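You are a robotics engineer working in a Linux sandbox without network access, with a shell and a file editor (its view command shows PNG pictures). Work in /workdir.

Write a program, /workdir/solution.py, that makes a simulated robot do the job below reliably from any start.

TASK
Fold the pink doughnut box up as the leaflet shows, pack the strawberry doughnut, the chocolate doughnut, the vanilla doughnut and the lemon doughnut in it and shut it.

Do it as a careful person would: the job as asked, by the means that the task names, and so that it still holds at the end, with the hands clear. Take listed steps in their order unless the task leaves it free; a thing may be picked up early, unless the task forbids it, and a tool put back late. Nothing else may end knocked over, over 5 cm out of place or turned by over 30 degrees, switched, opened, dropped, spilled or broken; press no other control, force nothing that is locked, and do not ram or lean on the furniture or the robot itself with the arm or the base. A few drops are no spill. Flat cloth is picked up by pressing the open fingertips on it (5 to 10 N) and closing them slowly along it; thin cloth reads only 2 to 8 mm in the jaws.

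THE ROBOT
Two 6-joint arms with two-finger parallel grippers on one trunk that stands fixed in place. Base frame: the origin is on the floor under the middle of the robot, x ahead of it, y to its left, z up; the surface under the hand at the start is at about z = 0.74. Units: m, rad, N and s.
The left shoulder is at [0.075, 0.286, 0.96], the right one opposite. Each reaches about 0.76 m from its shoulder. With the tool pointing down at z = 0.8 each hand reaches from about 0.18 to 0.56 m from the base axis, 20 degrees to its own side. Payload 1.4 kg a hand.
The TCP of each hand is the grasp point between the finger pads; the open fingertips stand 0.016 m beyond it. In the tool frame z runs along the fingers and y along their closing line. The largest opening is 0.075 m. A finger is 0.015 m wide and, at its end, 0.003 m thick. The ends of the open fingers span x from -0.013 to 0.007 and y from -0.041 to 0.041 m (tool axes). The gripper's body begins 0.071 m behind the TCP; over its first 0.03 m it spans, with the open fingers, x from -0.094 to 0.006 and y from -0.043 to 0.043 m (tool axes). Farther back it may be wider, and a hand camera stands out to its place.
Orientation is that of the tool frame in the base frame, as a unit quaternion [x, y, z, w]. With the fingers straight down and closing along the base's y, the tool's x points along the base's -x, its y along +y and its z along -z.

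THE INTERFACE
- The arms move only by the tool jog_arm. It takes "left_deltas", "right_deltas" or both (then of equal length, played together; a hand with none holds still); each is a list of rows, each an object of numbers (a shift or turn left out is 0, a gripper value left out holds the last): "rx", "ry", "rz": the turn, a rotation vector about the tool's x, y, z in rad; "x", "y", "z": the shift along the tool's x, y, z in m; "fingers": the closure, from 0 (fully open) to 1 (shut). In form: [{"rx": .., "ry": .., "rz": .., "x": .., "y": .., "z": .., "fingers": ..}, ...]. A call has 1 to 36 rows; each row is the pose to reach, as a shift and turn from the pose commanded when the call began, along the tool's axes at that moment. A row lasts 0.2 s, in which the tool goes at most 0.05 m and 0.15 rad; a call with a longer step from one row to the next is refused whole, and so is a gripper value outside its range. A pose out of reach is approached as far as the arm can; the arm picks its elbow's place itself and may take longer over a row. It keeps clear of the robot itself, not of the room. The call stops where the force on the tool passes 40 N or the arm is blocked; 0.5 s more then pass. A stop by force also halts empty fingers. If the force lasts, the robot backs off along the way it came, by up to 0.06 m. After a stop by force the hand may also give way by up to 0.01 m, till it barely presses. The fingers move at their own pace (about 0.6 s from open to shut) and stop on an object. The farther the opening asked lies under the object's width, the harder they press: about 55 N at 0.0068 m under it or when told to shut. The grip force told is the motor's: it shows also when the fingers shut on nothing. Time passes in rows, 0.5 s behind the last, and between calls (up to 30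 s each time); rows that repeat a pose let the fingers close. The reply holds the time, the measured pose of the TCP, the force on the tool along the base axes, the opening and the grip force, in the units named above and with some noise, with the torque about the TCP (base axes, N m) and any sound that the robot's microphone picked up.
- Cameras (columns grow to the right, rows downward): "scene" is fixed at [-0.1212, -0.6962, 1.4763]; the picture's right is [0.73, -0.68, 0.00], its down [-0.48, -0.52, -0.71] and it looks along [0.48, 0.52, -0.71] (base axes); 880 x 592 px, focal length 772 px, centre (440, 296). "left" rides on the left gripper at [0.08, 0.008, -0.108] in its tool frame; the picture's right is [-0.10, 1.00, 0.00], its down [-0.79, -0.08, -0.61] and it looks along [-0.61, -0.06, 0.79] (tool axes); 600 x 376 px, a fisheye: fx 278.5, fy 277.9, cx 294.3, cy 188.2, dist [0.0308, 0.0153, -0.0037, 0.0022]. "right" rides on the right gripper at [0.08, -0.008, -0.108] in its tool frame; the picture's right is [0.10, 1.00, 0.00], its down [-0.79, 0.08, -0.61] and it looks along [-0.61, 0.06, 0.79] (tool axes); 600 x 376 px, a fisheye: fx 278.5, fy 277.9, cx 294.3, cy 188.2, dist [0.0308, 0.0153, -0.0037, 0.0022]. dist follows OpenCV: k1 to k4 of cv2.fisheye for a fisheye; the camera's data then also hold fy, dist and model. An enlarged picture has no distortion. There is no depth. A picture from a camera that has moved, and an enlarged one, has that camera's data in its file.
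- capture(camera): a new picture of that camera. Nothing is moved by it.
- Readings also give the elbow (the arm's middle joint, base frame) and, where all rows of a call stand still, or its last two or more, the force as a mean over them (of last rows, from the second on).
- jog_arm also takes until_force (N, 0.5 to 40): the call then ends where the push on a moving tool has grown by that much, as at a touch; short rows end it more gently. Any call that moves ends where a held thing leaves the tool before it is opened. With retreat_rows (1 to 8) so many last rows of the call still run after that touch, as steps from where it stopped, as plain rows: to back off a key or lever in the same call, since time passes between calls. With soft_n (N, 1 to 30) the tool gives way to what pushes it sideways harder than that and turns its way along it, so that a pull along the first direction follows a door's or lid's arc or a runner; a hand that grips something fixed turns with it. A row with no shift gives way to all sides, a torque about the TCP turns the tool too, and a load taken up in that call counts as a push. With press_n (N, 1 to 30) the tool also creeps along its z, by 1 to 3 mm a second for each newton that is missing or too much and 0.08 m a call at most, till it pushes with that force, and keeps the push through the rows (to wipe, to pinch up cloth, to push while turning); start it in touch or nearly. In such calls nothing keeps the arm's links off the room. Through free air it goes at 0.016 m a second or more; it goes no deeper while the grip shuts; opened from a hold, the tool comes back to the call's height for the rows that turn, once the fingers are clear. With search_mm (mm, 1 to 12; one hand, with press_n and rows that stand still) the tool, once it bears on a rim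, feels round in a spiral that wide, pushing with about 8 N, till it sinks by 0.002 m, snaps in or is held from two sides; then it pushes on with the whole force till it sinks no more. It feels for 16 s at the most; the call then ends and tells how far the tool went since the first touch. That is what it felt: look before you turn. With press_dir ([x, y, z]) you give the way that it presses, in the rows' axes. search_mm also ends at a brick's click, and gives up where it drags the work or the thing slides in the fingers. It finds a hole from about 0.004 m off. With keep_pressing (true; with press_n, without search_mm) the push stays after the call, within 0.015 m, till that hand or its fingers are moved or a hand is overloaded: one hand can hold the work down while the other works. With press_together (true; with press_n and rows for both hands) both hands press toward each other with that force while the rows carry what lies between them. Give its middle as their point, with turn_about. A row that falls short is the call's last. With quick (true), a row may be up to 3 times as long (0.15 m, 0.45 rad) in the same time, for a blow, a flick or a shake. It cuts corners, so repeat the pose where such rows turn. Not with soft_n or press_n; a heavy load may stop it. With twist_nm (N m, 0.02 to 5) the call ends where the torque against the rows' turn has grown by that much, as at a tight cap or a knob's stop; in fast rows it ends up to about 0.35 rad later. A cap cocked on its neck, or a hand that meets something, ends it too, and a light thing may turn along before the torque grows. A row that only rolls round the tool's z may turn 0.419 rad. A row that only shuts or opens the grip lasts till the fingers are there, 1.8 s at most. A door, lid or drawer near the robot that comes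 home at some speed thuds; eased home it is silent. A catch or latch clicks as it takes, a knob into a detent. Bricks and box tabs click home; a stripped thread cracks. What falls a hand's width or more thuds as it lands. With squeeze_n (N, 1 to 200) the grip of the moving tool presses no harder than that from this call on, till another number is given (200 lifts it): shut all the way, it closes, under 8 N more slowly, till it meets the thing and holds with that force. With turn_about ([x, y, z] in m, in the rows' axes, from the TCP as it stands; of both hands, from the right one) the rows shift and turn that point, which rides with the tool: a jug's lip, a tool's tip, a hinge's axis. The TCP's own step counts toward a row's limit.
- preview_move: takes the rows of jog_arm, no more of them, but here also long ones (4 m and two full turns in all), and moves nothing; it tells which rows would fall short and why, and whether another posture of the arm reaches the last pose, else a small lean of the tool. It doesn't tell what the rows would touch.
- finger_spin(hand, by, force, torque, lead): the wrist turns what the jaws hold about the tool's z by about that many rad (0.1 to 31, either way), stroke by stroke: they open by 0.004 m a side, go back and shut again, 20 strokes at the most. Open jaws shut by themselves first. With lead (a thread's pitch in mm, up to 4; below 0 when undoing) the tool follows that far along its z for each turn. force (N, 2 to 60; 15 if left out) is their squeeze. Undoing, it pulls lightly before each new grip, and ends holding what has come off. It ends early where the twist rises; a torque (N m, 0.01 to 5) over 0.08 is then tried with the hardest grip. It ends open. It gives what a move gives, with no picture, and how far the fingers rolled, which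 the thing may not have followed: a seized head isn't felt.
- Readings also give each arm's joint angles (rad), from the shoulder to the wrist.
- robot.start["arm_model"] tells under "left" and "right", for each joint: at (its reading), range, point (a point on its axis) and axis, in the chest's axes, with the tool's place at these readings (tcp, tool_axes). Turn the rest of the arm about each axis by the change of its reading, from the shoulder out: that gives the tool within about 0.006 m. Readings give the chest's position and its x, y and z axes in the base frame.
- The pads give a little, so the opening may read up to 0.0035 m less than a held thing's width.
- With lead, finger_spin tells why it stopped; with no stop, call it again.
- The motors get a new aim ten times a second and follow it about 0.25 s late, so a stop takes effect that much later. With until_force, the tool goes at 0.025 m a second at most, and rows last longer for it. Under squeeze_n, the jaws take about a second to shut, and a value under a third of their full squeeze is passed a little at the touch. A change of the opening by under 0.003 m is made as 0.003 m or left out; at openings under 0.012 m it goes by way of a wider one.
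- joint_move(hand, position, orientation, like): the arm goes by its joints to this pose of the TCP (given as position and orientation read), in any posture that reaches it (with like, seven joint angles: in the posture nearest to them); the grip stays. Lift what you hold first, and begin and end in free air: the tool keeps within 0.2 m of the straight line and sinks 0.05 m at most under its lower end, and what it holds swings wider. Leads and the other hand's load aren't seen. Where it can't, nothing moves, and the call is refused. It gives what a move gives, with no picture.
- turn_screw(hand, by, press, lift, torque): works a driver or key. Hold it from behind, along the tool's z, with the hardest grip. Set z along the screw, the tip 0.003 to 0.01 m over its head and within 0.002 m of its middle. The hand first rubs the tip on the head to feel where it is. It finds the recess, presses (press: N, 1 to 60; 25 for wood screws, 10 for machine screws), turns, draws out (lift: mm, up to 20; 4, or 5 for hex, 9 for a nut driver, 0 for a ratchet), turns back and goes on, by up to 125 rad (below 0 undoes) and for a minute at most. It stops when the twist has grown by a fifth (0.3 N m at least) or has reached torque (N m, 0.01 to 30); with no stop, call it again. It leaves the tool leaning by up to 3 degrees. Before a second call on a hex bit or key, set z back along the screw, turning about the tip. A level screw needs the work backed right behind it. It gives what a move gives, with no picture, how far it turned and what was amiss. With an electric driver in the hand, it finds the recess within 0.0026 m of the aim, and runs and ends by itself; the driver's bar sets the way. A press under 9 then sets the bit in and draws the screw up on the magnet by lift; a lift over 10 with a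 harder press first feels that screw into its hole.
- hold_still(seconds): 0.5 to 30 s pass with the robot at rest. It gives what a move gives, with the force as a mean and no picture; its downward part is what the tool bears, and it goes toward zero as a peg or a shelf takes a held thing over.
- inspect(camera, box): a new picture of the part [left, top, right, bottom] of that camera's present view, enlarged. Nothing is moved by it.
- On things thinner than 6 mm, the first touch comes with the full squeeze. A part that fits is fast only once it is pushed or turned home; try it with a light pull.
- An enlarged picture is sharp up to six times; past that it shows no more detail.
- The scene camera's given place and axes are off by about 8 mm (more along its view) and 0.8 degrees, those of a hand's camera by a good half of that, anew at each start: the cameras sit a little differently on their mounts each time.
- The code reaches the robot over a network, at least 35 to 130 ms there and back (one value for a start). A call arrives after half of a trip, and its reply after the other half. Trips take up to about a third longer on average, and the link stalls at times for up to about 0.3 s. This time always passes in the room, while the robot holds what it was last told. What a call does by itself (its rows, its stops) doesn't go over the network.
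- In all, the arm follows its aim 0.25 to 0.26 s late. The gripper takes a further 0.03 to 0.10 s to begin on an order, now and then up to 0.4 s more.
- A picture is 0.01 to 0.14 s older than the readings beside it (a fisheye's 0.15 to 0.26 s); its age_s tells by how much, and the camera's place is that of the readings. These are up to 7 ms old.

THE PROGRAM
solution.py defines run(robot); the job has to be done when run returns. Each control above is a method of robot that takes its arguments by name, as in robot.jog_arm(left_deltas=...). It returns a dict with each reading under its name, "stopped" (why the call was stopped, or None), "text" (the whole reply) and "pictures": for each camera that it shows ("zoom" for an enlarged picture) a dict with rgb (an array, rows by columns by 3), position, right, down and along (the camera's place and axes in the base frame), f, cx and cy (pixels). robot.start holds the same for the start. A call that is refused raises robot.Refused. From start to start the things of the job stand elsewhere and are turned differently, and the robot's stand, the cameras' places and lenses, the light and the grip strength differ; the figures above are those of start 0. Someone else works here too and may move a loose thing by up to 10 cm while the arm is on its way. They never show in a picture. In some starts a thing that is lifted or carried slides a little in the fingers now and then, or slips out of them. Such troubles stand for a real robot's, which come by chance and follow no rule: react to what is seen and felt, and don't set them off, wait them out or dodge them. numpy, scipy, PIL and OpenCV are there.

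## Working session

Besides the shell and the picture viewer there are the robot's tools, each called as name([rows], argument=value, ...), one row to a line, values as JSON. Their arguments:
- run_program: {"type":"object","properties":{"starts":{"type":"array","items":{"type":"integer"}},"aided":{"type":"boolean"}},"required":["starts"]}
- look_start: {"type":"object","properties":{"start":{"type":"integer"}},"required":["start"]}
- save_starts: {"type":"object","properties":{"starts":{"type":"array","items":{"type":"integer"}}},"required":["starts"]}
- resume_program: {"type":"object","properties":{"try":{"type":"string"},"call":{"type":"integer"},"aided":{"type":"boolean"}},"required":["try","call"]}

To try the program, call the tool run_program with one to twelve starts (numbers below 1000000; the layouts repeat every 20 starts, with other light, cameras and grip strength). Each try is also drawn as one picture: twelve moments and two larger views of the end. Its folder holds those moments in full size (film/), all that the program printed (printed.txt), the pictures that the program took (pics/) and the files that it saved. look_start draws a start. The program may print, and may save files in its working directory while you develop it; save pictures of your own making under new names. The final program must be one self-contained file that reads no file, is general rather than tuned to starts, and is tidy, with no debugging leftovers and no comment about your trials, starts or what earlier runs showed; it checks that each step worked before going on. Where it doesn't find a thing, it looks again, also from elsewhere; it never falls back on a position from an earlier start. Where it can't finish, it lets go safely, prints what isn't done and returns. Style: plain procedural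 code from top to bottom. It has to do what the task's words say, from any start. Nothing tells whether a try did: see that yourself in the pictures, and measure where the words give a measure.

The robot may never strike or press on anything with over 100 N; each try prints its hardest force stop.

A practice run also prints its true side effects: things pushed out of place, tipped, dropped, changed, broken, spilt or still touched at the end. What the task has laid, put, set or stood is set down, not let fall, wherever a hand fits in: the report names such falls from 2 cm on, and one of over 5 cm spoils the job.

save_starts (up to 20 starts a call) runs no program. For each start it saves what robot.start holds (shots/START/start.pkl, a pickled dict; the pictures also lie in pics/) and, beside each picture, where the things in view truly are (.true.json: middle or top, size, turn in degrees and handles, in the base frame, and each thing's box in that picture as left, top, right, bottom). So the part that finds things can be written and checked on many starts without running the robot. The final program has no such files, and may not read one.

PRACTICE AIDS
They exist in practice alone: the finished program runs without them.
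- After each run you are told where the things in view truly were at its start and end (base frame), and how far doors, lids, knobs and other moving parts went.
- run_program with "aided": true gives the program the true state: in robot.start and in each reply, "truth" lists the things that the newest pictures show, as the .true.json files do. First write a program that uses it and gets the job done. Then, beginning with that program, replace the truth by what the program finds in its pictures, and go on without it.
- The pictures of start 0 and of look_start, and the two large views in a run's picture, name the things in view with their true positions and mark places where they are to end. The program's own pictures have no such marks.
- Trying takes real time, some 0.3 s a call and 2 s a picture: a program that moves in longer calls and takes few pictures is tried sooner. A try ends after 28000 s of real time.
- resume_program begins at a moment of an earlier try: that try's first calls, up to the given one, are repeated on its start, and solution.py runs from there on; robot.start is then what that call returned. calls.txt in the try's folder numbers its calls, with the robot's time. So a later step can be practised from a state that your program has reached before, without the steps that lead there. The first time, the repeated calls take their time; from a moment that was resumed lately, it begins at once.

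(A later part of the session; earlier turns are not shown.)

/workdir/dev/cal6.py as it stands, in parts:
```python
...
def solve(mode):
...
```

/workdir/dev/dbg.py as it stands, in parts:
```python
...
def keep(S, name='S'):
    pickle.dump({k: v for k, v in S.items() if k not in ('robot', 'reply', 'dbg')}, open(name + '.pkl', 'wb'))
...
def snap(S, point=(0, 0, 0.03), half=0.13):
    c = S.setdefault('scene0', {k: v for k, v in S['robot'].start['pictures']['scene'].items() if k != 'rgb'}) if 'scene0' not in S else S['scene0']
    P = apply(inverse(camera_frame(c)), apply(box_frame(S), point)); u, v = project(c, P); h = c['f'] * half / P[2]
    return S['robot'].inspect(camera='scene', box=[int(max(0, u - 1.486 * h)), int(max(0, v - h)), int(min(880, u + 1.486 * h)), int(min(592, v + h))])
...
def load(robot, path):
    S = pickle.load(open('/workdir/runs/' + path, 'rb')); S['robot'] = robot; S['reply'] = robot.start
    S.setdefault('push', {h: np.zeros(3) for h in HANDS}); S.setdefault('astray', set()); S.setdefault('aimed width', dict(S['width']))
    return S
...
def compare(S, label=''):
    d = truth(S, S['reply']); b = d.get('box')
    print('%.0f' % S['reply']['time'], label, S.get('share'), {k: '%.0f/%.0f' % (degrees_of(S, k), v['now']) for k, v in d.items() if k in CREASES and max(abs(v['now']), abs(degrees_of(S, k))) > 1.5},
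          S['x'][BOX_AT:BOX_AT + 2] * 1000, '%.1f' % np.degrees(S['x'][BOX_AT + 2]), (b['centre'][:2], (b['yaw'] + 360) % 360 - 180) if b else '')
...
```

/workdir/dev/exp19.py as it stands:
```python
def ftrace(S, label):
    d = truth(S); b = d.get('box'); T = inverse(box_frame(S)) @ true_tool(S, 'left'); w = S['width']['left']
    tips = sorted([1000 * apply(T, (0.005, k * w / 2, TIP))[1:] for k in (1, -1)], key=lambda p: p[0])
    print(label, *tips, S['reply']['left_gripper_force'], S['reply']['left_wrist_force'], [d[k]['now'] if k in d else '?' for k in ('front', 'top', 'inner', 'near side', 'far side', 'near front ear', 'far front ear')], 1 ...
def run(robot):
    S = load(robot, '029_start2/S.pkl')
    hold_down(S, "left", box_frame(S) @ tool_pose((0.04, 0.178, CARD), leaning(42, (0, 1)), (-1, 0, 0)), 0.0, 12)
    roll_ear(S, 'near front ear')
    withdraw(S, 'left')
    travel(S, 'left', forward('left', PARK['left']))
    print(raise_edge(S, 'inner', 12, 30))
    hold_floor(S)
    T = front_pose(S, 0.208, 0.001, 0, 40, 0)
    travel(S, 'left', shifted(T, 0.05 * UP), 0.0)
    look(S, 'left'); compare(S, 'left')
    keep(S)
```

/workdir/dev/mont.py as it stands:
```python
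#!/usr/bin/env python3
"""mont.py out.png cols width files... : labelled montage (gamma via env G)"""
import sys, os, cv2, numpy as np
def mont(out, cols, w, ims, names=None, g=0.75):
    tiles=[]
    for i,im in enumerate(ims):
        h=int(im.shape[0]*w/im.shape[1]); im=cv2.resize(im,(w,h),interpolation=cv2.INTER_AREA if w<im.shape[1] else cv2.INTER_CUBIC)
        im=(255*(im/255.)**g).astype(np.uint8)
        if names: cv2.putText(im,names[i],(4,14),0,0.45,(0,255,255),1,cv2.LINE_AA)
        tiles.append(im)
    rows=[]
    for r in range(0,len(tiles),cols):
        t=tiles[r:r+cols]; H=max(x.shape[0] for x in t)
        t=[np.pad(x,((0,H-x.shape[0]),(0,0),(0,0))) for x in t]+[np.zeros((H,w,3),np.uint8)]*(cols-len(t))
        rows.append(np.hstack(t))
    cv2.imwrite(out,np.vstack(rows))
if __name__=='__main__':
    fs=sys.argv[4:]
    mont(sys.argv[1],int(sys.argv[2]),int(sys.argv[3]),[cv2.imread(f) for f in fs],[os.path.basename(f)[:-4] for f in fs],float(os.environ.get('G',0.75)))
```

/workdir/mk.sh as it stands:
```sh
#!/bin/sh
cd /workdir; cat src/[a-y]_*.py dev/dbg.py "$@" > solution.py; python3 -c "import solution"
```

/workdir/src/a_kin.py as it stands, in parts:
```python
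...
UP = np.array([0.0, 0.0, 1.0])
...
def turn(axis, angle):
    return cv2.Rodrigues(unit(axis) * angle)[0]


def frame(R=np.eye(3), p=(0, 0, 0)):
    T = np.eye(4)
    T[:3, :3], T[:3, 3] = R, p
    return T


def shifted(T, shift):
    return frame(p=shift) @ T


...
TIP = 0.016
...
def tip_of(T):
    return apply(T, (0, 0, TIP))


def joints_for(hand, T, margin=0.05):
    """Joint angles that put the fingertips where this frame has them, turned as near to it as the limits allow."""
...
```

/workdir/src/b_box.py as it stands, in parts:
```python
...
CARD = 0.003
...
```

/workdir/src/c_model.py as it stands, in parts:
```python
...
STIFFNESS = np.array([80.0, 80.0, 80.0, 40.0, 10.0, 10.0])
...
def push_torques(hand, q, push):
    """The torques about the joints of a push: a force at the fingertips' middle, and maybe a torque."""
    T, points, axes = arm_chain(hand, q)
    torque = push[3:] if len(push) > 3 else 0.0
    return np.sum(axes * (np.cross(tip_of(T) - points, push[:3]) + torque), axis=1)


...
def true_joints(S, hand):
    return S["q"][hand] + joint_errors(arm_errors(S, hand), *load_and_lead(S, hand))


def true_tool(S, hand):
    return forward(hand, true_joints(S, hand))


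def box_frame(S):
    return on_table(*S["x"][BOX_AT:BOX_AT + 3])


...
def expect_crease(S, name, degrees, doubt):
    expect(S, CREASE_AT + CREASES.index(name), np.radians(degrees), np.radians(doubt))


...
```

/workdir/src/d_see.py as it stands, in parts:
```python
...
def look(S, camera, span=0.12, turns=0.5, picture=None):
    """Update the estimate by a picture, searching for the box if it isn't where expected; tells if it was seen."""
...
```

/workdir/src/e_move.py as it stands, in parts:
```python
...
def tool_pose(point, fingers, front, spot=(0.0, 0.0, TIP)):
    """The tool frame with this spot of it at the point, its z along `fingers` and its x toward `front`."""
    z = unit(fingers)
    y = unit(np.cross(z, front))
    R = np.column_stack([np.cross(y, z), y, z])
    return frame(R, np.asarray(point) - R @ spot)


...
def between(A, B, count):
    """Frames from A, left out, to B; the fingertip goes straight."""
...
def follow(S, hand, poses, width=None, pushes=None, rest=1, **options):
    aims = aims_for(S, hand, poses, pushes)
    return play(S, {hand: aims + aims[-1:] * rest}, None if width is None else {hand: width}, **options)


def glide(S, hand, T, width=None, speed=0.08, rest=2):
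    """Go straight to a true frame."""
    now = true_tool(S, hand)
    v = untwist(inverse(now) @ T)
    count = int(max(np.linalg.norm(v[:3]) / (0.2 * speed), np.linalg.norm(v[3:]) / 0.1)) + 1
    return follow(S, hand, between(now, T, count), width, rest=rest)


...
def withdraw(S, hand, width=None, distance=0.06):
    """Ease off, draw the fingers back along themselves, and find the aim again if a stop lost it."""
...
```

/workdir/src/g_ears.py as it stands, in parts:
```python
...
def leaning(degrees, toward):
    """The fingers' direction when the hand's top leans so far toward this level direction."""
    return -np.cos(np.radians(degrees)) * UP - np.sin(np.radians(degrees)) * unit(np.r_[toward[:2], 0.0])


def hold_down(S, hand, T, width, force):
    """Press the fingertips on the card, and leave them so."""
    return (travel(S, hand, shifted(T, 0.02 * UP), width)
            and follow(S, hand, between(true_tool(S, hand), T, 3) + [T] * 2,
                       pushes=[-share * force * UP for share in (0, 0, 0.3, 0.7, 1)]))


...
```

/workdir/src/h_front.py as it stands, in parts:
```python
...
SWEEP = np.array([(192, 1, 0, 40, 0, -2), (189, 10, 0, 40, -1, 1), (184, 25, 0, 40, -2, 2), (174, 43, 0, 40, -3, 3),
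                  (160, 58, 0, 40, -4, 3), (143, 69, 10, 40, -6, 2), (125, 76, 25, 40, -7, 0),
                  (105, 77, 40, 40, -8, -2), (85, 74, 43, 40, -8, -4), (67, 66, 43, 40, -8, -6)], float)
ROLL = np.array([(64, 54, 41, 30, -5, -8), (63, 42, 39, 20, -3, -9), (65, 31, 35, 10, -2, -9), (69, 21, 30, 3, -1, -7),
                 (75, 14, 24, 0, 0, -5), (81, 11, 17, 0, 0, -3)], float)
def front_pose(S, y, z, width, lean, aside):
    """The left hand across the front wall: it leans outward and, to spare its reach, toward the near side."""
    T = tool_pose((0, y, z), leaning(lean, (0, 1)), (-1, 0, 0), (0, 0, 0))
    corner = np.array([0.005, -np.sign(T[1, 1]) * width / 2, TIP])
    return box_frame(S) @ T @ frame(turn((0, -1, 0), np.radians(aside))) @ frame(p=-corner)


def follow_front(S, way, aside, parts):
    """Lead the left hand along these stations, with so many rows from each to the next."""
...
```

resume_program(try="029_start2", call=132, aided=true)

```text
start 2: the program ran to its end; ended at 372 s after 38 calls; force stops 0; side effects: doughnut box is still touched; picture: runs/030_start2/film.png
truly, at the start (base frame, m): pink doughnut box middle [0.439, -0.141, 0.741], turned 176.0 degrees; strawberry doughnut middle [0.399, 0.247, 0.755], turned 175.0 degrees; pink doughnut box inside top [0.439, -0.143, 0.743], turned 176.0 degrees; chocolate doughnut middle [0.392, 0.162, 0.755], turned -114.0 degrees; vanilla doughnut middle [0.484, 0.241, 0.754], turned -44.0 degrees; lemon doughnut middle [0.477, 0.156, 0.755], turned 25.0 degrees; pink doughnut box right side middle [0.324, -0.133, 0.741], turned to 0.0 degrees (shut 90.0, open 0.0); doughnut tray middle [0.438, 0.201, 0.745], turned -94.0 degrees; pink doughnut box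 right front ear middle [0.333, -0.01, 0.741], turned to -0.0 degrees (shut 90.0, open 0.0); pink doughnut box right back ear middle [0.315, -0.252, 0.741], turned to 0.0 degrees (shut 90.0, open 0.0); pink doughnut box inner wall middle [0.452, 0.034, 0.741], turned to 0.0 degrees (shut 90.0, open 0.0); pink doughnut box front wall middle [0.448, -0.021, 0.741], turned to -0.0 degrees (shut 90.0, open 0.0); pink doughnut box wall top middle [0.45, 0.007, 0.741], turned to 0.0 degrees (shut 90.0, open 0.0); pink doughnut box back wall middle [0.43, -0.261, 0.741], turned to 0.0 degrees (shut 90.0, open 0.0); pink doughnut box left side middle [0.555, -0.149, 0.741], turned to 0.0 degrees (shut 90.0, open 0.0); pink doughnut box right lid wing middle [0.316, -0.372, 0.741], turned to 0.0 degrees (shut 90.0, open 0.0)
truly, at the end (base frame, m): pink doughnut box middle [0.34, -0.246, 0.741], turned 180.0 degrees; strawberry doughnut middle [0.399, 0.247, 0.755], turned 175.0 degrees; pink doughnut box inside top [0.34, -0.247, 0.743], turned 180.0 degrees; chocolate doughnut middle [0.392, 0.162, 0.755], turned -114.0 degrees; vanilla doughnut middle [0.484, 0.241, 0.754], turned -44.0 degrees; lemon doughnut middle [0.477, 0.156, 0.755], turned 25.0 degrees; pink doughnut box back wall middle [0.34, -0.366, 0.741], turned to 0.0 degrees (shut 90.0, open 0.0); pink doughnut box inner wall middle [0.341, -0.072, 0.749], turned to 18.8 degrees (shut 90.0, open 0.0); pink doughnut box right back ear middle [0.271, -0.339, 0.77], turned to 89.6 degrees (shut 90.0, open 0.0); pink doughnut box left back ear middle [0.409, -0.339, 0.77], turned to 90.2 degrees (shut 90.0, open 0.0); pink doughnut box wall top middle [0.341, -0.098, 0.742], turned to -0.6 degrees (shut 90.0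, open 0.0); pink doughnut box right side middle [0.244, -0.246, 0.765], turned to 79.3 degrees (shut 90.0, open 0.0); pink doughnut box left side middle [0.436, -0.246, 0.765], turned to 80.7 degrees (shut 90.0, open 0.0); pink doughnut box front wall middle [0.34, -0.125, 0.742], turned to 0.2 degrees (shut 90.0, open 0.0); pink doughnut box left front ear middle [0.407, -0.152, 0.77], turned to 89.5 degrees (shut 90.0, open 0.0); pink doughnut box right front ear middle [0.273, -0.152, 0.771], turned to 89.8 degrees (shut 90.0, open 0.0)
truly, parts that move: pink doughnut box right side turns from 90 (shut) to 0 (open) degrees: 0 at the start, 0 to 80.1 on the way, 79.3 at the end; pink doughnut box right front ear turns from 90 (shut) to 0 (open) degrees: -0 at the start, -1 to 153.8 on the way, 89.8 at the end; pink doughnut box right back ear turns from 90 (shut) to 0 (open) degrees: 0 at the start, -1 to 153.3 on the way, 89.6 at the end; pink doughnut box inner wall turns from 90 (shut) to 0 (open) degrees: 0 at the start, 0 to 40 on the way, 18.8 at the end; pink doughnut box front wall turns from 90 (shut) to 0 (open) degrees: -0 at the start, -1.1 to 0.8 on the way, 0.2 at the end; pink doughnut box wall top turns from 90 (shut) to 0 (open) degrees: 0 at the start, -0.6 to 2.8 on the way, -0.6 at the end; pink doughnut box back wall turns from 90 (shut) to 0 (open) degrees: 0 at the start, -1.2 to 0.2 on the way, 0 at the end; pink doughnut box left side turns from 90 (shut) to 0 (open) degrees: 0 at the start, 0 to 87.6 on the way, 80.7 at the end
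295 near front ear near 0.81 {'far front ear': '90/90', 'near side': '80/80', 'far side': '84/81', 'near back ear': '88/90'} [ 341.7 -239.9] -0.2 ([0.34, -0.238], 0.0)
298 gripped w 2.1 51.0 [26.7  2.5 -0.1] [-2.1, 0.4, 3.7] 0.1 [-1.7  1.9] 0
304 rolled w 2.1 51.4 [-24.    2.8  11.4] [1.1, 1.2, -2.4] 153.0 [-1.7  1.9] 0
325 hover near 0.85 {'far front ear': '90/90', 'near front ear': '92/90', 'far side': '83/81', 'near side': '80/79', 'far back ear': '90/90', 'near back ear': '88/90'} [ 341.5 -237.5] -0.2 ([0.34, -0.238], 0.0)
331 shut w 42.0 13.0 [16.8  3.6 -1.8] [-0.9, 7.0, 26.9] 0.4 [-1.5 -1.5] 0
333 turned 30 w 41.9 12.5 [16.2  2.4 10.7] [0.7, 3.5, 20.3] 27.2 [-1.5 -1.5] 0
338 held w 41.9 12.6 [16.3  2.2 11.2] [1.0, 3.2, 20.9] 28.0 [-1.5 -1.5] 0
342 hover near 0.89 {'inner': '10/11', 'near front ear': '92/90', 'far front ear': '90/90', 'near side': '80/79', 'far side': '83/81', 'near back ear': '88/90', 'far back ear': '90/90'} [ 342.9 -241.6] -0.3 ([0.34, -0.241], 0.0)
349 shut w 45.4 20.4 [14.8  4.4 -1.4] [-1.4, 6.4, 26.5] 12.4 [-2.9 -1.4] 0
351 turned 30 w 43.5 10.2 [14.   2.7 10.6] [0.2, 4.2, 21.7] 39.4 [-2.9 -1.4] 0
355 held w 42.9 8.3 [14.6  2.3 11. ] [-0.4, 2.9, 20.6] 40.0 [-2.9 -1.4] 0
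360 hover near 0.92 {'inner': '17/19', 'near front ear': '92/90', 'far front ear': '90/90', 'near side': '80/79', 'far side': '82/81', 'near back ear': '88/90', 'far back ear': '90/90'} [ 343.3 -245.7] -0.1 ([0.34, -0.246], 0.0)
True
372 left near 0.86 {'inner': '17/19', 'near back ear': '88/90', 'far back ear': '90/90', 'near side': '80/79', 'far side': '82/81', 'far front ear': '90/90', 'near front ear': '92/90'} [ 343.1 -246.6] -0.3 ([0.34, -0.246], 0.0)
```

```bash
cd /workdir; tail -1 runs/030_start2/calls.txt; python3 - <<'E'
s=open('dev/exp19.py').read()
a=s.index('def run')
open('dev/dbg.py','a').write(s[:a])
E
cat > dev/exp20.py <<'E'
def run(robot):
    S = load(robot, '030_start2/S.pkl')
    T = front_pose(S, 0.208, 0.001, 0, 40, 0)
    glide(S, 'left', shifted(T, 0.012 * UP))
    follow(S, 'left', between(true_tool(S, 'left'), T, 2) + [T], pushes=[0 * UP, 0 * UP, -3 * UP]); ftrace(S, 'down')
    way = np.r_[[(208, 1, 0, 40, 0, -3)], SWEEP]
    for a, b in ((0, 1), (1, 3), (3, 5), (5, 7), (7, 9), (9, 10)):
        follow_front(S, way[a:b + 1], 35, 2); ftrace(S, way[b][:2])
    snap(S, (0, 0.09, 0.04), 0.1)
    way = np.r_[SWEEP[-1:], ROLL]
    for a, b in ((0, 2), (2, 4), (4, 6)):
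        follow_front(S, way[a:b + 1], 35, 3); ftrace(S, way[b][:2])
    snap(S, (0, 0.09, 0.04), 0.1)
    follow(S, 'left', [front_pose(S, 0.0883, 0.011, 0.0097, 0, 35)] * 3, 0.002); ftrace(S, 'squeezed'); print(S['reply']['text'][-300:])
    snap(S, (0, 0.09, 0.04), 0.1)
    follow(S, 'left', [front_pose(S, 0.0883, 0.011, 0.0097, 0, 35)] * 3, 0.025); ftrace(S, 'open')
    withdraw(S, 'left'); ftrace(S, 'away')
    look(S, 'right'); compare(S)
    keep(S)
E
./mk.sh dev/exp20.py
```

```text
170 371.8 s capture
```

resume_program(try="030_start2", call=170, aided=true)

```text
start 2: the program ran to its end; ended at 401 s after 32 calls; force stops 0; side effects: doughnut box is still touched; doughnut box inner is still touched; picture: runs/031_start2/film.png
truly, at the start (base frame, m): pink doughnut box middle [0.439, -0.141, 0.741], turned 176.0 degrees; strawberry doughnut middle [0.399, 0.247, 0.755], turned 175.0 degrees; pink doughnut box inside top [0.439, -0.143, 0.743], turned 176.0 degrees; chocolate doughnut middle [0.392, 0.162, 0.755], turned -114.0 degrees; vanilla doughnut middle [0.484, 0.241, 0.754], turned -44.0 degrees; lemon doughnut middle [0.477, 0.156, 0.755], turned 25.0 degrees; pink doughnut box right side middle [0.324, -0.133, 0.741], turned to 0.0 degrees (shut 90.0, open 0.0); doughnut tray middle [0.438, 0.201, 0.745], turned -94.0 degrees; pink doughnut box right front ear middle [0.333, -0.01, 0.741], turned to -0.0 degrees (shut 90.0, open 0.0); pink doughnut box right back ear middle [0.315, -0.252, 0.741], turned to 0.0 degrees (shut 90.0, open 0.0); pink doughnut box inner wall middle [0.452, 0.034, 0.741], turned to 0.0 degrees (shut 90.0, open 0.0); pink doughnut box front wall middle [0.448, -0.021, 0.741], turned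 to -0.0 degrees (shut 90.0, open 0.0); pink doughnut box wall top middle [0.45, 0.007, 0.741], turned to 0.0 degrees (shut 90.0, open 0.0); pink doughnut box back wall middle [0.43, -0.261, 0.741], turned to 0.0 degrees (shut 90.0, open 0.0); pink doughnut box left side middle [0.555, -0.149, 0.741], turned to 0.0 degrees (shut 90.0, open 0.0); pink doughnut box right lid wing middle [0.316, -0.372, 0.741], turned to 0.0 degrees (shut 90.0, open 0.0)
truly, at the end (base frame, m): pink doughnut box middle [0.341, -0.249, 0.741], turned -180.0 degrees; strawberry doughnut middle [0.399, 0.247, 0.755], turned 175.0 degrees; pink doughnut box inside top [0.341, -0.251, 0.743], turned -180.0 degrees; chocolate doughnut middle [0.392, 0.162, 0.755], turned -114.0 degrees; vanilla doughnut middle [0.484, 0.241, 0.754], turned -44.0 degrees; lemon doughnut middle [0.477, 0.156, 0.755], turned 25.0 degrees; pink doughnut box inner wall middle [0.341, -0.145, 0.819], turned to 8.3 degrees (shut 90.0, open 0.0); pink doughnut box wall top middle [0.341, -0.145, 0.792], turned to 1.3 degrees (shut 90.0, open 0.0); pink doughnut box back wall middle [0.342, -0.37, 0.741], turned to 0.0 degrees (shut 90.0, open 0.0); pink doughnut box right back ear middle [0.265, -0.343, 0.775], turned to 89.5 degrees (shut 90.0, open 0.0); pink doughnut box front wall middle [0.341, -0.149, 0.765], turned to 81.3 degrees (shut 90.0, open 0.0); pink doughnut box right front ear middle [0.266, -0.157, 0.776], turned to 90.1 degrees (shut 90.0, open 0.0); pink doughnut box left back ear middle [0.419, -0.342, 0.775], turned to 90.1 degrees (shut 90.0, open 0.0); pink doughnut box right side middle [0.24, -0.25, 0.763], turned to 65.1 degrees (shut 90.0, open 0.0); pink doughnut box left side middle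 [0.443, -0.249, 0.763], turned to 64.8 degrees (shut 90.0, open 0.0); pink doughnut box left front ear middle [0.416, -0.156, 0.776], turned to 89.9 degrees (shut 90.0, open 0.0)
truly, parts that move: pink doughnut box right side turns from 90 (shut) to 0 (open) degrees: 0 at the start, 0 to 79.8 on the way, 65.1 at the end; pink doughnut box right front ear turns from 90 (shut) to 0 (open) degrees: -0 at the start, -1 to 153.8 on the way, 90.1 at the end; pink doughnut box right back ear turns from 90 (shut) to 0 (open) degrees: 0 at the start, 0 to 89.8 on the way, 89.5 at the end; pink doughnut box inner wall turns from 90 (shut) to 0 (open) degrees: 0 at the start, 0 to 40 on the way, 8.3 at the end; pink doughnut box front wall turns from 90 (shut) to 0 (open) degrees: -0 at the start, -0.7 to 106.7 on the way, 81.3 at the end; pink doughnut box wall top turns from 90 (shut) to 0 (open) degrees: 0 at the start, -7.5 to 9 on the way, 1.3 at the end; pink doughnut box back wall turns from 90 (shut) to 0 (open) degrees: 0 at the start, -0.9 to 0 on the way, 0 at the end; pink doughnut box left side turns from 90 (shut) to 0 (open) degrees: 0 at the start, 0 to 80.7 on the way, 64.8 at the end
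down [207.6   0.8] [207.6   0.8] 39.4 [0.7, 2.0, 7.0] [0.2, -0.6, 18.8, 79.3, 80.7, 89.8, 89.5] [-3.1  0.6] 
[192.   1.] [201.8   0.2] [201.8   0.2] 39.1 [-1.9, 7.1, 6.7] [0.2, -0.6, 18.8, 79.3, 80.7, 89.8, 89.5] [-3.1  0.6] 
[184.  25.] [181.4  28.5] [181.4  28.5] 39.0 [-0.8, 1.4, -3.4] [8.3, 4.9, 26.3, 79.3, 80.7, 89.8, 89.5] [-3.1  0.6] 
[160.  58.] [152.7  68.1] [152.7  68.1] 39.1 [-0.3, 2.1, -3.3] [33.8, 8.3, 31.5, 79.3, 80.7, 89.8, 89.5] [-3.1  0.6] 
[125.  76.] [110.7  95.7] [128.8  78.7] 0.4 [-3.1, 6.2, 0.9] [48.4, 9.0, 33.5, 79.3, 80.7, 89.8, 89.5] [-3.1  0.6] 
[85. 74.] [83.7 76.8] [116.5  49.3] 0.8 [-3.9, 9.0, 3.7] [63.6, 2.4, 20.5, 79.3, 80.7, 89.8, 89.5] [-3.1  0.6] 
[67. 66.] [57.5 83.4] [89.3 55. ] 0.1 [-4.9, 8.5, 7.8] [93.0, 2.1, 17.9, 79.1, 80.2, 105.5, 108.0] [-2.1  0.6] 
stopped: stopped in row 8 (left hand): the held thing left the tool; the commanded pose is now the measured one
[63. 42.] [46.4 70.2] [82.2 54.2] 0.3 [-0.3, 2.5, 4.0] [101.1, 2.4, 15.9, 72.7, 70.7, 142.2, 137.5] [-2.1  0.6] 
[69. 21.] [49.  57.8] [78.3 54.7] 0.6 [-6.5, 6.3, 18.0] [105.8, 1.8, 15.8, 67.8, 67.6, 149.3, 148.8] [-2.1  0.6] 
[81. 11.] [61.  55.1] [78.3 54. ] 1.4 [-2.1, -1.1, 12.8] [106.7, -3.3, 3.7, 65.2, 65.1, 146.2, 146.0] [-2.1  0.6] 
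squeezed [83.3 41.4] [86.4 41.4] 11.3 [-4.2, 1.6, 13.3] [96.4, -7.5, 1.9, 65.0, 64.8, 104.8, 104.7] [-2.1 -2.4] 
ripper_force: 0.1
right_joint angles: [-0.126, 0.433, 0.0, 2.272, 0.513, 1.11, -1.698]
right_elbow: [0.19, -0.316, 1.2]
left joints allow a turn about the tool's z of: [3.142, -0.873]
chest position: [-0.0003, 0.0, 0.9601]
chest axes: [[1.0, 0.0, 0.0003], [0.0, 1.0, -0.0001], [-0.0003, 0.0001, 1.0]]
open [67.5 41.8] [92.7 41. ] 0.2 [-2.9, -0.8, 13.5] [89.1, -1.9, 2.6, 65.1, 64.8, 90.1, 89.9] [-2.1 -2.4] 
away [73.8 93. ] [98.9 92.7] 0.3 [-0.7, 1.5, -0.9] [81.3, 1.3, 8.3, 65.1, 64.8, 90.1, 89.9] [-2.1 -2.4] 
401  search 0.33 {'inner': '17/8', 'near back ear': '88/90', 'front': '-0/81', 'near front ear': '92/90', 'far back ear': '90/90', 'near side': '80/65', 'far side': '82/65', 'far front ear': '90/90'} [ 343.1 -246.6] -0.3 ([0.341, -0.249], 0.0)
```

```bash
cd /workdir; ls runs/031_start2/pics/*zoom.png runs/031_start2/pics/*right.png; python3 dev/mont.py /tmp/m.png 2 750 $(ls runs/031_start2/pics/*zoom.png | tail -3) $(ls runs/031_start2/pics/*right.png | tail -1)
```

```text
runs/031_start2/pics/228_zoom.png
runs/031_start2/pics/235_zoom.png
runs/031_start2/pics/238_zoom.png
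runs/031_start2/pics/244_right.png
```

View /tmp/m.png

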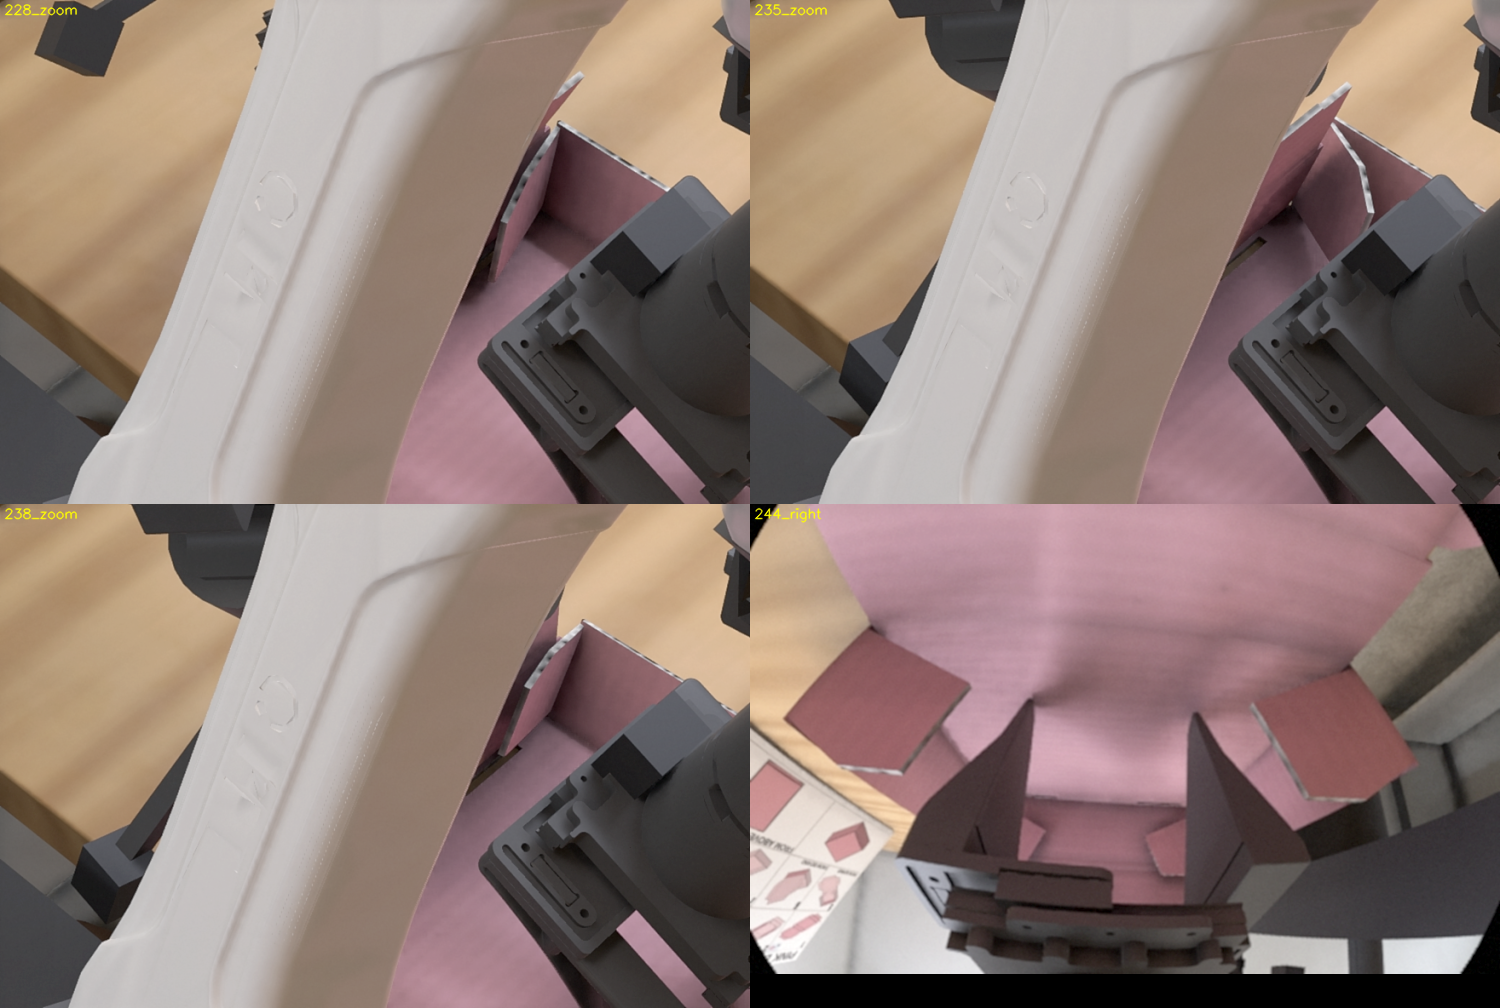

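```bash
cd /workdir
python3 - <<'E'
p='src/e_move.py'; s=open(p).read()
a=s.index("def glide")
s=s[:a]+'''def lead(S, hand, poses, widths, most=16):
    """Go from frame to frame against unknown forces: after each, the push grows by what the soft arm gave way."""
    push, size = np.r_[S["push"][hand], 0, 0, 0][:6], np.r_[1, 1, 1, 0.05, 0.05, 0.05]
    for T, width in zip(poses, np.broadcast_to(widths, len(poses))):
        if not follow(S, hand, [T], width, [push], rest=0):
            return False
        J = np.column_stack([push_torques(hand, S["q"][hand], e) for e in np.diag(size)]) / STIFFNESS[:, None]
        miss = joints_for(hand, T) - true_joints(S, hand)
        push = push / size + 0.6 * np.linalg.solve(J.T @ J + 0.0005 ** 2 * np.eye(6), J.T @ miss)
        push = size * push * min(1.0, most / np.linalg.norm(push))
    return True


'''+s[a:]
open(p,'w').write(s)
E
cat > src/h_front.py <<'E'


# ---------------------------------------------------------------- the front wall

# The left hand's way over the front wall: its inner fingertip's y and z and its opening in mm, and its lean in degrees.
SWEEP = np.array([(206, 4, 0, 40), (186, 4, 0, 40), (184, 17, 0, 40), (178, 34, 0, 40), (167, 49, 0, 40),
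                  (153, 60, 0, 40), (138, 68, 10, 40), (123, 74, 22, 40), (107, 77, 33, 40), (91, 76, 41, 40),
                  (78, 72, 43, 40), (68, 65, 43, 40)], float)
ROLL = np.array([(64, 54, 42, 30), (63, 42, 40, 20), (65, 31, 36, 10), (69, 21, 31, 3), (75, 14, 25, 0),
                 (81, 11, 18, 0)], float)


def front_pose(S, y, z, width, lean, aside):
    """The left hand across the front wall: it leans outward and, to spare its reach, toward the near side."""
    T = tool_pose((0, y, z), leaning(lean, (0, 1)), (-1, 0, 0), (0, 0, 0))
    corner = np.array([0.005, -np.sign(T[1, 1]) * width / 2, TIP])
    return box_frame(S) @ T @ frame(turn((0, -1, 0), np.radians(aside))) @ frame(p=-corner)


def lead_front(S, way, aside):
    """Lead the left hand along these stations, with a halt between each two."""
    rows = np.column_stack([np.interp(np.arange(0.5, len(way) - 0.9, 0.5), range(len(way)), v) for v in way.T])
    poses = [front_pose(S, y / 1000, z / 1000, width / 1000, lean, aside * (1 - lean / 40)) for y, z, width, lean in rows]
    return lead(S, "left", poses, rows[:, 2] / 1000)


def hold_floor(S):
    return hold_down(S, "right", box_frame(S) @ tool_pose((0, -0.05, CARD), leaning(25, (0, -1)), (0, -1, 0)), 0.07, 22)
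E
sed -i "s/S\['reply'\]\['left_wrist_force'\], \[d\[k\]/S['push']['left'][:3], [d[k]/" dev/dbg.py
cat > dev/exp20.py <<'E'
def run(robot):
    S = load(robot, '030_start2/S.pkl')
    glide(S, 'left', front_pose(S, 0.206, 0.005, 0, 40, 0)); ftrace(S, 'down')
    way = np.r_[SWEEP, ROLL]
    for a, b in ((0, 1), (1, 4), (4, 7), (7, 9), (9, 11), (11, 13), (13, 15), (15, 17)):
        lead_front(S, way[a:b + 1], 35); ftrace(S, way[b][:2])
    look(S, 'left')
    follow(S, 'left', [front_pose(S, 0.0883, 0.011, 0.0097, 0, 35)] * 3, 0.002); ftrace(S, 'squeezed'); print([l for l in S['reply']['text'].split('\n') if not l.startswith(('left', 'right', 'chest'))])
    follow(S, 'left', [front_pose(S, 0.0883, 0.011, 0.0097, 0, 35)] * 3, 0.025); ftrace(S, 'open')
    withdraw(S, 'left'); ftrace(S, 'away')
    for n in ('front', 'top', 'inner', 'near side', 'far side'): expect_crease(S, n, 88, 3)
    look(S, 'left'); compare(S)
    keep(S)
E
./mk.sh dev/exp20.py
```

```text
(no output)
```

resume_program(try="030_start2", call=170, aided=true)

```text
start 2: the program ran to its end; ended at 417 s after 52 calls; force stops 0; side effects: doughnut box is still touched; picture: runs/032_start2/film.png
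truly, at the start (base frame, m): pink doughnut box middle [0.439, -0.141, 0.741], turned 176.0 degrees; strawberry doughnut middle [0.399, 0.247, 0.755], turned 175.0 degrees; pink doughnut box inside top [0.439, -0.143, 0.743], turned 176.0 degrees; chocolate doughnut middle [0.392, 0.162, 0.755], turned -114.0 degrees; vanilla doughnut middle [0.484, 0.241, 0.754], turned -44.0 degrees; lemon doughnut middle [0.477, 0.156, 0.755], turned 25.0 degrees; pink doughnut box right side middle [0.324, -0.133, 0.741], turned to 0.0 degrees (shut 90.0, open 0.0); doughnut tray middle [0.438, 0.201, 0.745], turned -94.0 degrees; pink doughnut box right front ear middle [0.333, -0.01, 0.741], turned to -0.0 degrees (shut 90.0, open 0.0); pink doughnut box right back ear middle [0.315, -0.252, 0.741], turned to 0.0 degrees (shut 90.0, open 0.0); pink doughnut box inner wall middle [0.452, 0.034, 0.741], turned to 0.0 degrees (shut 90.0, open 0.0); pink doughnut box front wall middle [0.448, -0.021, 0.741], turned to -0.0 degrees (shut 90.0, open 0.0); pink doughnut box wall top middle [0.45, 0.007, 0.741], turned to 0.0 degrees (shut 90.0, open 0.0); pink doughnut box back wall middle [0.43, -0.261, 0.741], turned to 0.0 degrees (shut 90.0, open 0.0); pink doughnut box left side middle [0.555, -0.149, 0.741], turned to 0.0 degrees (shut 90.0, open 0.0); pink doughnut box right lid wing middle [0.316, -0.372, 0.741], turned to 0.0 degrees (shut 90.0, open 0.0)
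truly, at the end (base frame, m): pink doughnut box middle [0.341, -0.246, 0.741], turned -180.0 degrees; strawberry doughnut middle [0.399, 0.247, 0.755], turned 175.0 degrees; pink doughnut box inside top [0.341, -0.248, 0.743], turned -180.0 degrees; chocolate doughnut middle [0.392, 0.162, 0.755], turned -114.0 degrees; vanilla doughnut middle [0.484, 0.241, 0.754], turned -44.0 degrees; lemon doughnut middle [0.477, 0.156, 0.755], turned 25.0 degrees; pink doughnut box back wall middle [0.341, -0.367, 0.741], turned to 0.0 degrees (shut 90.0, open 0.0); pink doughnut box inner wall middle [0.341, -0.127, 0.811], turned to 26.2 degrees (shut 90.0, open 0.0); pink doughnut box right back ear middle [0.271, -0.34, 0.771], turned to 89.6 degrees (shut 90.0, open 0.0); pink doughnut box left back ear middle [0.412, -0.339, 0.771], turned to 90.2 degrees (shut 90.0, open 0.0); pink doughnut box wall top middle [0.341, -0.122, 0.785], turned to 23.7 degrees (shut 90.0, open 0.0); pink doughnut box right side middle [0.245, -0.246, 0.765], turned to 77.8 degrees (shut 90.0, open 0.0); pink doughnut box right front ear middle [0.273, -0.153, 0.771], turned to 90.1 degrees (shut 90.0, open 0.0); pink doughnut box left side middle [0.438, -0.246, 0.765], turned to 77.6 degrees (shut 90.0, open 0.0); pink doughnut box front wall middle [0.341, -0.136, 0.761], turned to 55.5 degrees (shut 90.0, open 0.0); pink doughnut box left front ear middle [0.409, -0.153, 0.771], turned to 89.9 degrees (shut 90.0, open 0.0)
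truly, parts that move: pink doughnut box right side turns from 90 (shut) to 0 (open) degrees: 0 at the start, 0 to 79.3 on the way, 77.8 at the end; pink doughnut box right front ear turns from 90 (shut) to 0 (open) degrees: -0 at the start, -0 to 132.1 on the way, 90.1 at the end; pink doughnut box right back ear turns from 90 (shut) to 0 (open) degrees: 0 at the start, 0 to 89.6 on the way, 89.6 at the end; pink doughnut box inner wall turns from 90 (shut) to 0 (open) degrees: 0 at the start, 0 to 48.2 on the way, 26.2 at the end; pink doughnut box front wall turns from 90 (shut) to 0 (open) degrees: -0 at the start, -0 to 96.4 on the way, 55.5 at the end; pink doughnut box wall top turns from 90 (shut) to 0 (open) degrees: 0 at the start, -0.6 to 46.8 on the way, 23.7 at the end; pink doughnut box back wall turns from 90 (shut) to 0 (open) degrees: 0 at the start, 0 to 0 on the way, 0 at the end; pink doughnut box left side turns from 90 (shut) to 0 (open) degrees: 0 at the start, 0 to 80.7 on the way, 77.6 at the end
down [205.3   7.3] [205.3   7.3] 39.6 [0. 0. 0.] [0.2, -0.6, 18.8, 79.3, 80.7, 89.8, 89.5] [-3.1  0.6] 
[186.   4.] [188.9   4. ] [188.9   4. ] 39.4 [-0.1 -0.6 -0.6] [0.1, -0.5, 19.0, 79.3, 80.7, 89.8, 89.5] [-3.1  0.6] 
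[167.  49.] [170.9  45.3] [170.9  45.3] 39.3 [ 0.2 -2.7  2.3] [16.8, 8.0, 31.0, 79.3, 80.7, 89.8, 89.5] [-3.1  0.6] 
[123.  74.] [124.7  74.5] [141.7  60.1] 0.0 [ 3.6 -7.2 -4.1] [54.4, 9.7, 33.9, 79.3, 80.7, 89.8, 89.5] [-2.1  0.6] 
[91. 76.] [89.2 79.5] [120.3  52.7] 0.0 [ 2.1 -5.8 -3.6] [82.4, 7.1, 29.5, 79.3, 80.7, 89.8, 89.5] [-2.1  0.6] 
[68. 65.] [65.7 70.9] [99.1 42.2] 1.0 [ 0.2 -4.3 -4.6] [93.8, 14.0, 39.7, 78.9, 80.1, 110.4, 114.7] [-2.1  0.6] 
[63. 42.] [56.2 58. ] [94.1 42.2] 0.0 [-0.8 -2.6 -2.9] [95.9, 32.6, 48.0, 77.7, 77.1, 126.9, 122.9] [-2.1  0.6] 
[69. 21.] [56.8 57.7] [86.8 54.9] 0.0 [ 2.  -4.7 -8.9] [96.1, 33.9, 48.2, 77.5, 77.9, 126.7, 124.7] [-2.1  0.6] 
[81. 11.] [61.7 57.3] [80.4 56. ] 2.1 [  4.6  -4.9 -12.3] [96.2, 45.1, 35.5, 78.0, 78.4, 130.5, 128.9] [-2.1  0.6] 
squeezed [71.2 53.5] [73.4 53.3] 3.6 [0. 0. 0.] [96.4, 46.8, 33.4, 77.9, 78.1, 132.1, 131.2] [-2.1  0.6] 
['time: 412.7']
open [54.6 55.9] [79.4 53.5] 0.0 [0. 0. 0.] [95.7, 45.0, 34.3, 77.8, 77.7, 126.2, 126.3] [-2.1  0.6] 
away [ 56.  115.8] [ 81. 113.] 0.1 [0. 0. 0.] [55.5, 23.7, 26.2, 77.8, 77.6, 90.1, 89.9] [-2.1  0.6] 
416  near 0.94 {'inner': '88/26', 'near back ear': '88/90', 'far back ear': '90/90', 'top': '88/24', 'near side': '88/78', 'near front ear': '92/90', 'far side': '84/78', 'front': '88/56', 'far front ear': '90/90'} [ 343.3 -247. ] -0.4 ([0.341, -0.246], 0.0)
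```

```bash
cd /workdir; python3 - <<'E'
p='src/h_front.py'; s=open(p).read()
a=s.index("SWEEP ="); b=s.index("def front_pose")
s=s[:a]+'''SWEEP = np.array([(206, 4, 0, 40), (186, 4, 0, 40), (184, 17, 0, 40), (178, 34, 0, 40), (167, 49, 0, 40),
                  (153, 60, 0, 40), (138, 68, 10, 40), (123, 72, 22, 40), (110, 71, 33, 40), (99, 67, 40, 40),
                  (89, 62, 42, 37), (81, 55, 41, 32), (75, 47, 38, 25), (73, 39, 35, 17), (74, 30, 31, 10),
                  (77, 21, 26, 4), (81, 13, 19, 0)], float)


'''+s[b:]
open(p,'w').write(s)
p='dev/exp20.py'; s=open(p).read()
s=s.replace("np.r_[SWEEP, ROLL]","SWEEP").replace("((0, 1), (1, 4), (4, 7), (7, 9), (9, 11), (11, 13), (13, 15), (15, 17))","((0, 7), (7, 9), (9, 10), (10, 11), (11, 12), (12, 13), (13, 14), (14, 15), (15, 16))")
open(p,'w').write(s)
E
./mk.sh dev/exp20.py
```

```text
(no output)
```

resume_program(try="030_start2", call=170, aided=true)

```text
start 2: the program ran to its end; ended at 414 s after 51 calls; force stops 0; side effects: doughnut box is still touched; picture: runs/033_start2/film.png
truly, at the start (base frame, m): pink doughnut box middle [0.439, -0.141, 0.741], turned 176.0 degrees; strawberry doughnut middle [0.399, 0.247, 0.755], turned 175.0 degrees; pink doughnut box inside top [0.439, -0.143, 0.743], turned 176.0 degrees; chocolate doughnut middle [0.392, 0.162, 0.755], turned -114.0 degrees; vanilla doughnut middle [0.484, 0.241, 0.754], turned -44.0 degrees; lemon doughnut middle [0.477, 0.156, 0.755], turned 25.0 degrees; pink doughnut box right side middle [0.324, -0.133, 0.741], turned to 0.0 degrees (shut 90.0, open 0.0); doughnut tray middle [0.438, 0.201, 0.745], turned -94.0 degrees; pink doughnut box right front ear middle [0.333, -0.01, 0.741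], turned to -0.0 degrees (shut 90.0, open 0.0); pink doughnut box right back ear middle [0.315, -0.252, 0.741], turned to 0.0 degrees (shut 90.0, open 0.0); pink doughnut box inner wall middle [0.452, 0.034, 0.741], turned to 0.0 degrees (shut 90.0, open 0.0); pink doughnut box front wall middle [0.448, -0.021, 0.741], turned to -0.0 degrees (shut 90.0, open 0.0); pink doughnut box wall top middle [0.45, 0.007, 0.741], turned to 0.0 degrees (shut 90.0, open 0.0); pink doughnut box back wall middle [0.43, -0.261, 0.741], turned to 0.0 degrees (shut 90.0, open 0.0); pink doughnut box left side middle [0.555, -0.149, 0.741], turned to 0.0 degrees (shut 90.0, open 0.0); pink doughnut box right lid wing middle [0.316, -0.372, 0.741], turned to 0.0 degrees (shut 90.0, open 0.0)
truly, at the end (base frame, m): pink doughnut box middle [0.341, -0.246, 0.741], turned -180.0 degrees; strawberry doughnut middle [0.399, 0.247, 0.755], turned 175.0 degrees; pink doughnut box inside top [0.341, -0.248, 0.743], turned -180.0 degrees; chocolate doughnut middle [0.392, 0.162, 0.755], turned -114.0 degrees; vanilla doughnut middle [0.484, 0.241, 0.754], turned -44.0 degrees; lemon doughnut middle [0.477, 0.156, 0.755], turned 25.0 degrees; pink doughnut box inner wall middle [0.341, -0.14, 0.815], turned to 20.5 degrees (shut 90.0, open 0.0); pink doughnut box back wall middle [0.341, -0.367, 0.742], turned to 0.0 degrees (shut 90.0, open 0.0); pink doughnut box wall top middle [0.341, -0.132, 0.79], turned to 20.6 degrees (shut 90.0, open 0.0); pink doughnut box right back ear middle [0.264, -0.34, 0.775], turned to 89.6 degrees (shut 90.0, open 0.0); pink doughnut box left back ear middle [0.418, -0.339, 0.775], turned to 90.2 degrees (shut 90.0, open 0.0); pink doughnut box front wall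 middle [0.341, -0.141, 0.764], turned to 68.7 degrees (shut 90.0, open 0.0); pink doughnut box right front ear middle [0.266, -0.155, 0.776], turned to 94.3 degrees (shut 90.0, open 0.0); pink doughnut box right side middle [0.239, -0.246, 0.763], turned to 65.1 degrees (shut 90.0, open 0.0); pink doughnut box left side middle [0.443, -0.246, 0.763], turned to 64.7 degrees (shut 90.0, open 0.0); pink doughnut box left front ear middle [0.416, -0.155, 0.776], turned to 93.6 degrees (shut 90.0, open 0.0)
truly, parts that move: pink doughnut box right side turns from 90 (shut) to 0 (open) degrees: 0 at the start, 0 to 79.3 on the way, 65.1 at the end; pink doughnut box right front ear turns from 90 (shut) to 0 (open) degrees: -0 at the start, -0 to 159.8 on the way, 94.3 at the end; pink doughnut box right back ear turns from 90 (shut) to 0 (open) degrees: 0 at the start, 0 to 89.6 on the way, 89.6 at the end; pink doughnut box inner wall turns from 90 (shut) to 0 (open) degrees: 0 at the start, 0 to 39.2 on the way, 20.5 at the end; pink doughnut box front wall turns from 90 (shut) to 0 (open) degrees: -0 at the start, -0 to 120.3 on the way, 68.7 at the end; pink doughnut box wall top turns from 90 (shut) to 0 (open) degrees: 0 at the start, -0.6 to 42.4 on the way, 20.6 at the end; pink doughnut box back wall turns from 90 (shut) to 0 (open) degrees: 0 at the start, 0 to 0 on the way, 0 at the end; pink doughnut box left side turns from 90 (shut) to 0 (open) degrees: 0 at the start, 0 to 80.7 on the way, 64.7 at the end
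down [205.3   7.3] [205.3   7.3] 39.6 [0. 0. 0.] [0.2, -0.6, 18.8, 79.3, 80.7, 89.8, 89.5] [-3.1  0.6] 
[123.  72.] [122.4  73. ] [139.4  58.6] 0.0 [ 3.1 -7.1 -4.2] [57.0, 8.8, 32.3, 79.3, 80.7, 89.8, 89.5] [-2.1  0.6] 
[99. 67.] [96.7 70.1] [126.9  44.1] 0.0 [ 2.4 -6.7 -5. ] [81.4, 6.5, 27.7, 79.3, 80.7, 89.8, 89.5] [-2.1  0.6] 
[89. 62.] [83.8 69.9] [117.4  43.2] 0.1 [ 2.  -5.9 -4.4] [91.1, 6.5, 26.9, 79.2, 80.6, 94.0, 94.7] [-2.1  0.6] 
[81. 55.] [76.5 66. ] [109.4  43.6] 0.3 [ 1.4 -5.3 -4.2] [94.4, 12.6, 35.8, 78.7, 79.6, 117.1, 120.5] [-2.1  0.6] 
[75. 47.] [65.9 62. ] [98.7 45.2] 0.1 [ 0.8 -5.4 -4.8] [101.8, 14.9, 38.5, 73.4, 71.1, 148.4, 139.8] [-2.1  0.6] 
[73. 39.] [60.2 57. ] [92.  45.4] 0.1 [ 0.6 -4.8 -5. ] [104.8, 27.5, 38.8, 69.2, 68.4, 149.0, 146.2] [-2.1  0.6] 
[74. 30.] [56.6 53.5] [86.6 46.1] 0.4 [ 0.4 -3.3 -4.7] [107.2, 34.9, 38.2, 65.9, 65.9, 151.5, 151.5] [-2.1  0.6] 
[77. 21.] [55.4 52.2] [80.  48.4] 0.4 [ 0.3 -2.2 -4.3] [109.1, 36.5, 37.3, 63.6, 63.6, 153.9, 153.9] [-2.1  0.6] 
[81. 13.] [54.2 49.7] [74.5 47.7] 5.7 [ 0.4 -1.  -4.3] [111.4, 40.8, 35.8, 59.0, 59.0, 155.9, 155.9] [-2.1  0.6] 
squeezed [65.2 46.3] [67.6 46.1] 1.9 [0. 0. 0.] [117.8, 40.0, 22.0, 52.5, 52.5, 157.6, 156.7] [-2.1  0.6] 
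['time: 409.9']
open [62.1 44.8] [87.3 43.2] 0.2 [0. 0. 0.] [120.3, 42.1, 22.0, 49.7, 49.6, 159.8, 158.7] [-2.1  0.6] 
away [ 62.2 106.7] [ 87.5 104.7] 0.1 [0. 0. 0.] [68.8, 20.6, 20.5, 65.1, 64.7, 94.4, 93.7] [-2.1  0.6] 
414  near 0.62 {'inner': '88/20', 'top': '88/21', 'near back ear': '88/90', 'far back ear': '90/90', 'front': '88/69', 'near front ear': '92/95', 'near side': '88/65', 'far side': '82/65', 'far front ear': '90/94'} [ 343.3 -247. ] -0.4 ([0.341, -0.246], 0.0)
```

```bash
cd /workdir; python3 - <<'E'
p='src/h_front.py'; s=open(p).read()
a=s.index("SWEEP ="); b=s.index("def front_pose")
s=s[:a]+'''SWEEP = np.array([(206, 4, 0, 40), (186, 4, 0, 40), (184, 17, 0, 40), (179, 35, 0, 40), (168, 52, 0, 40),
                  (153, 65, 0, 40), (137, 74, 10, 40), (120, 80, 22, 40), (101, 84, 35, 40), (84, 83, 47, 40),
                  (73, 76, 55, 40), (66, 66, 56, 40), (62, 55, 53, 32), (63, 43, 46, 22), (67, 31, 37, 12),
                  (75, 21, 27, 4), (81, 13, 19, 0)], float)


'''+s[b:]
open(p,'w').write(s)
p='src/e_move.py'; s=open(p).read()
a=s.index("def lead"); b=s.index("def glide")
s=s[:a]+'''def lead(S, hand, poses, widths, most=16):
    """Go from frame to frame against unknown forces: after each, the push grows by what the soft arm gave way."""
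    push = S["push"][hand][:3]
    for T, width in zip(poses, np.broadcast_to(widths, len(poses))):
        if not follow(S, hand, [T], width, [push], rest=0):
            return False
        J = np.array([push_torques(hand, S["q"][hand], e) for e in np.eye(3)])
        give = J / STIFFNESS @ J.T + 0.0007 * np.eye(3)
        push = push + 0.6 * np.linalg.solve(give, tip_of(T) - tip_of(true_tool(S, hand)))
        push = push * min(1.0, most / np.linalg.norm(push))
    return True


'''+s[b:]
open(p,'w').write(s)
p='dev/exp20.py'; s=open(p).read()
s=s.replace("((0, 7), (7, 9),","((0, 5), (5, 7), (7, 9),")
open(p,'w').write(s)
E
./mk.sh dev/exp20.py
```

```text
(no output)
```

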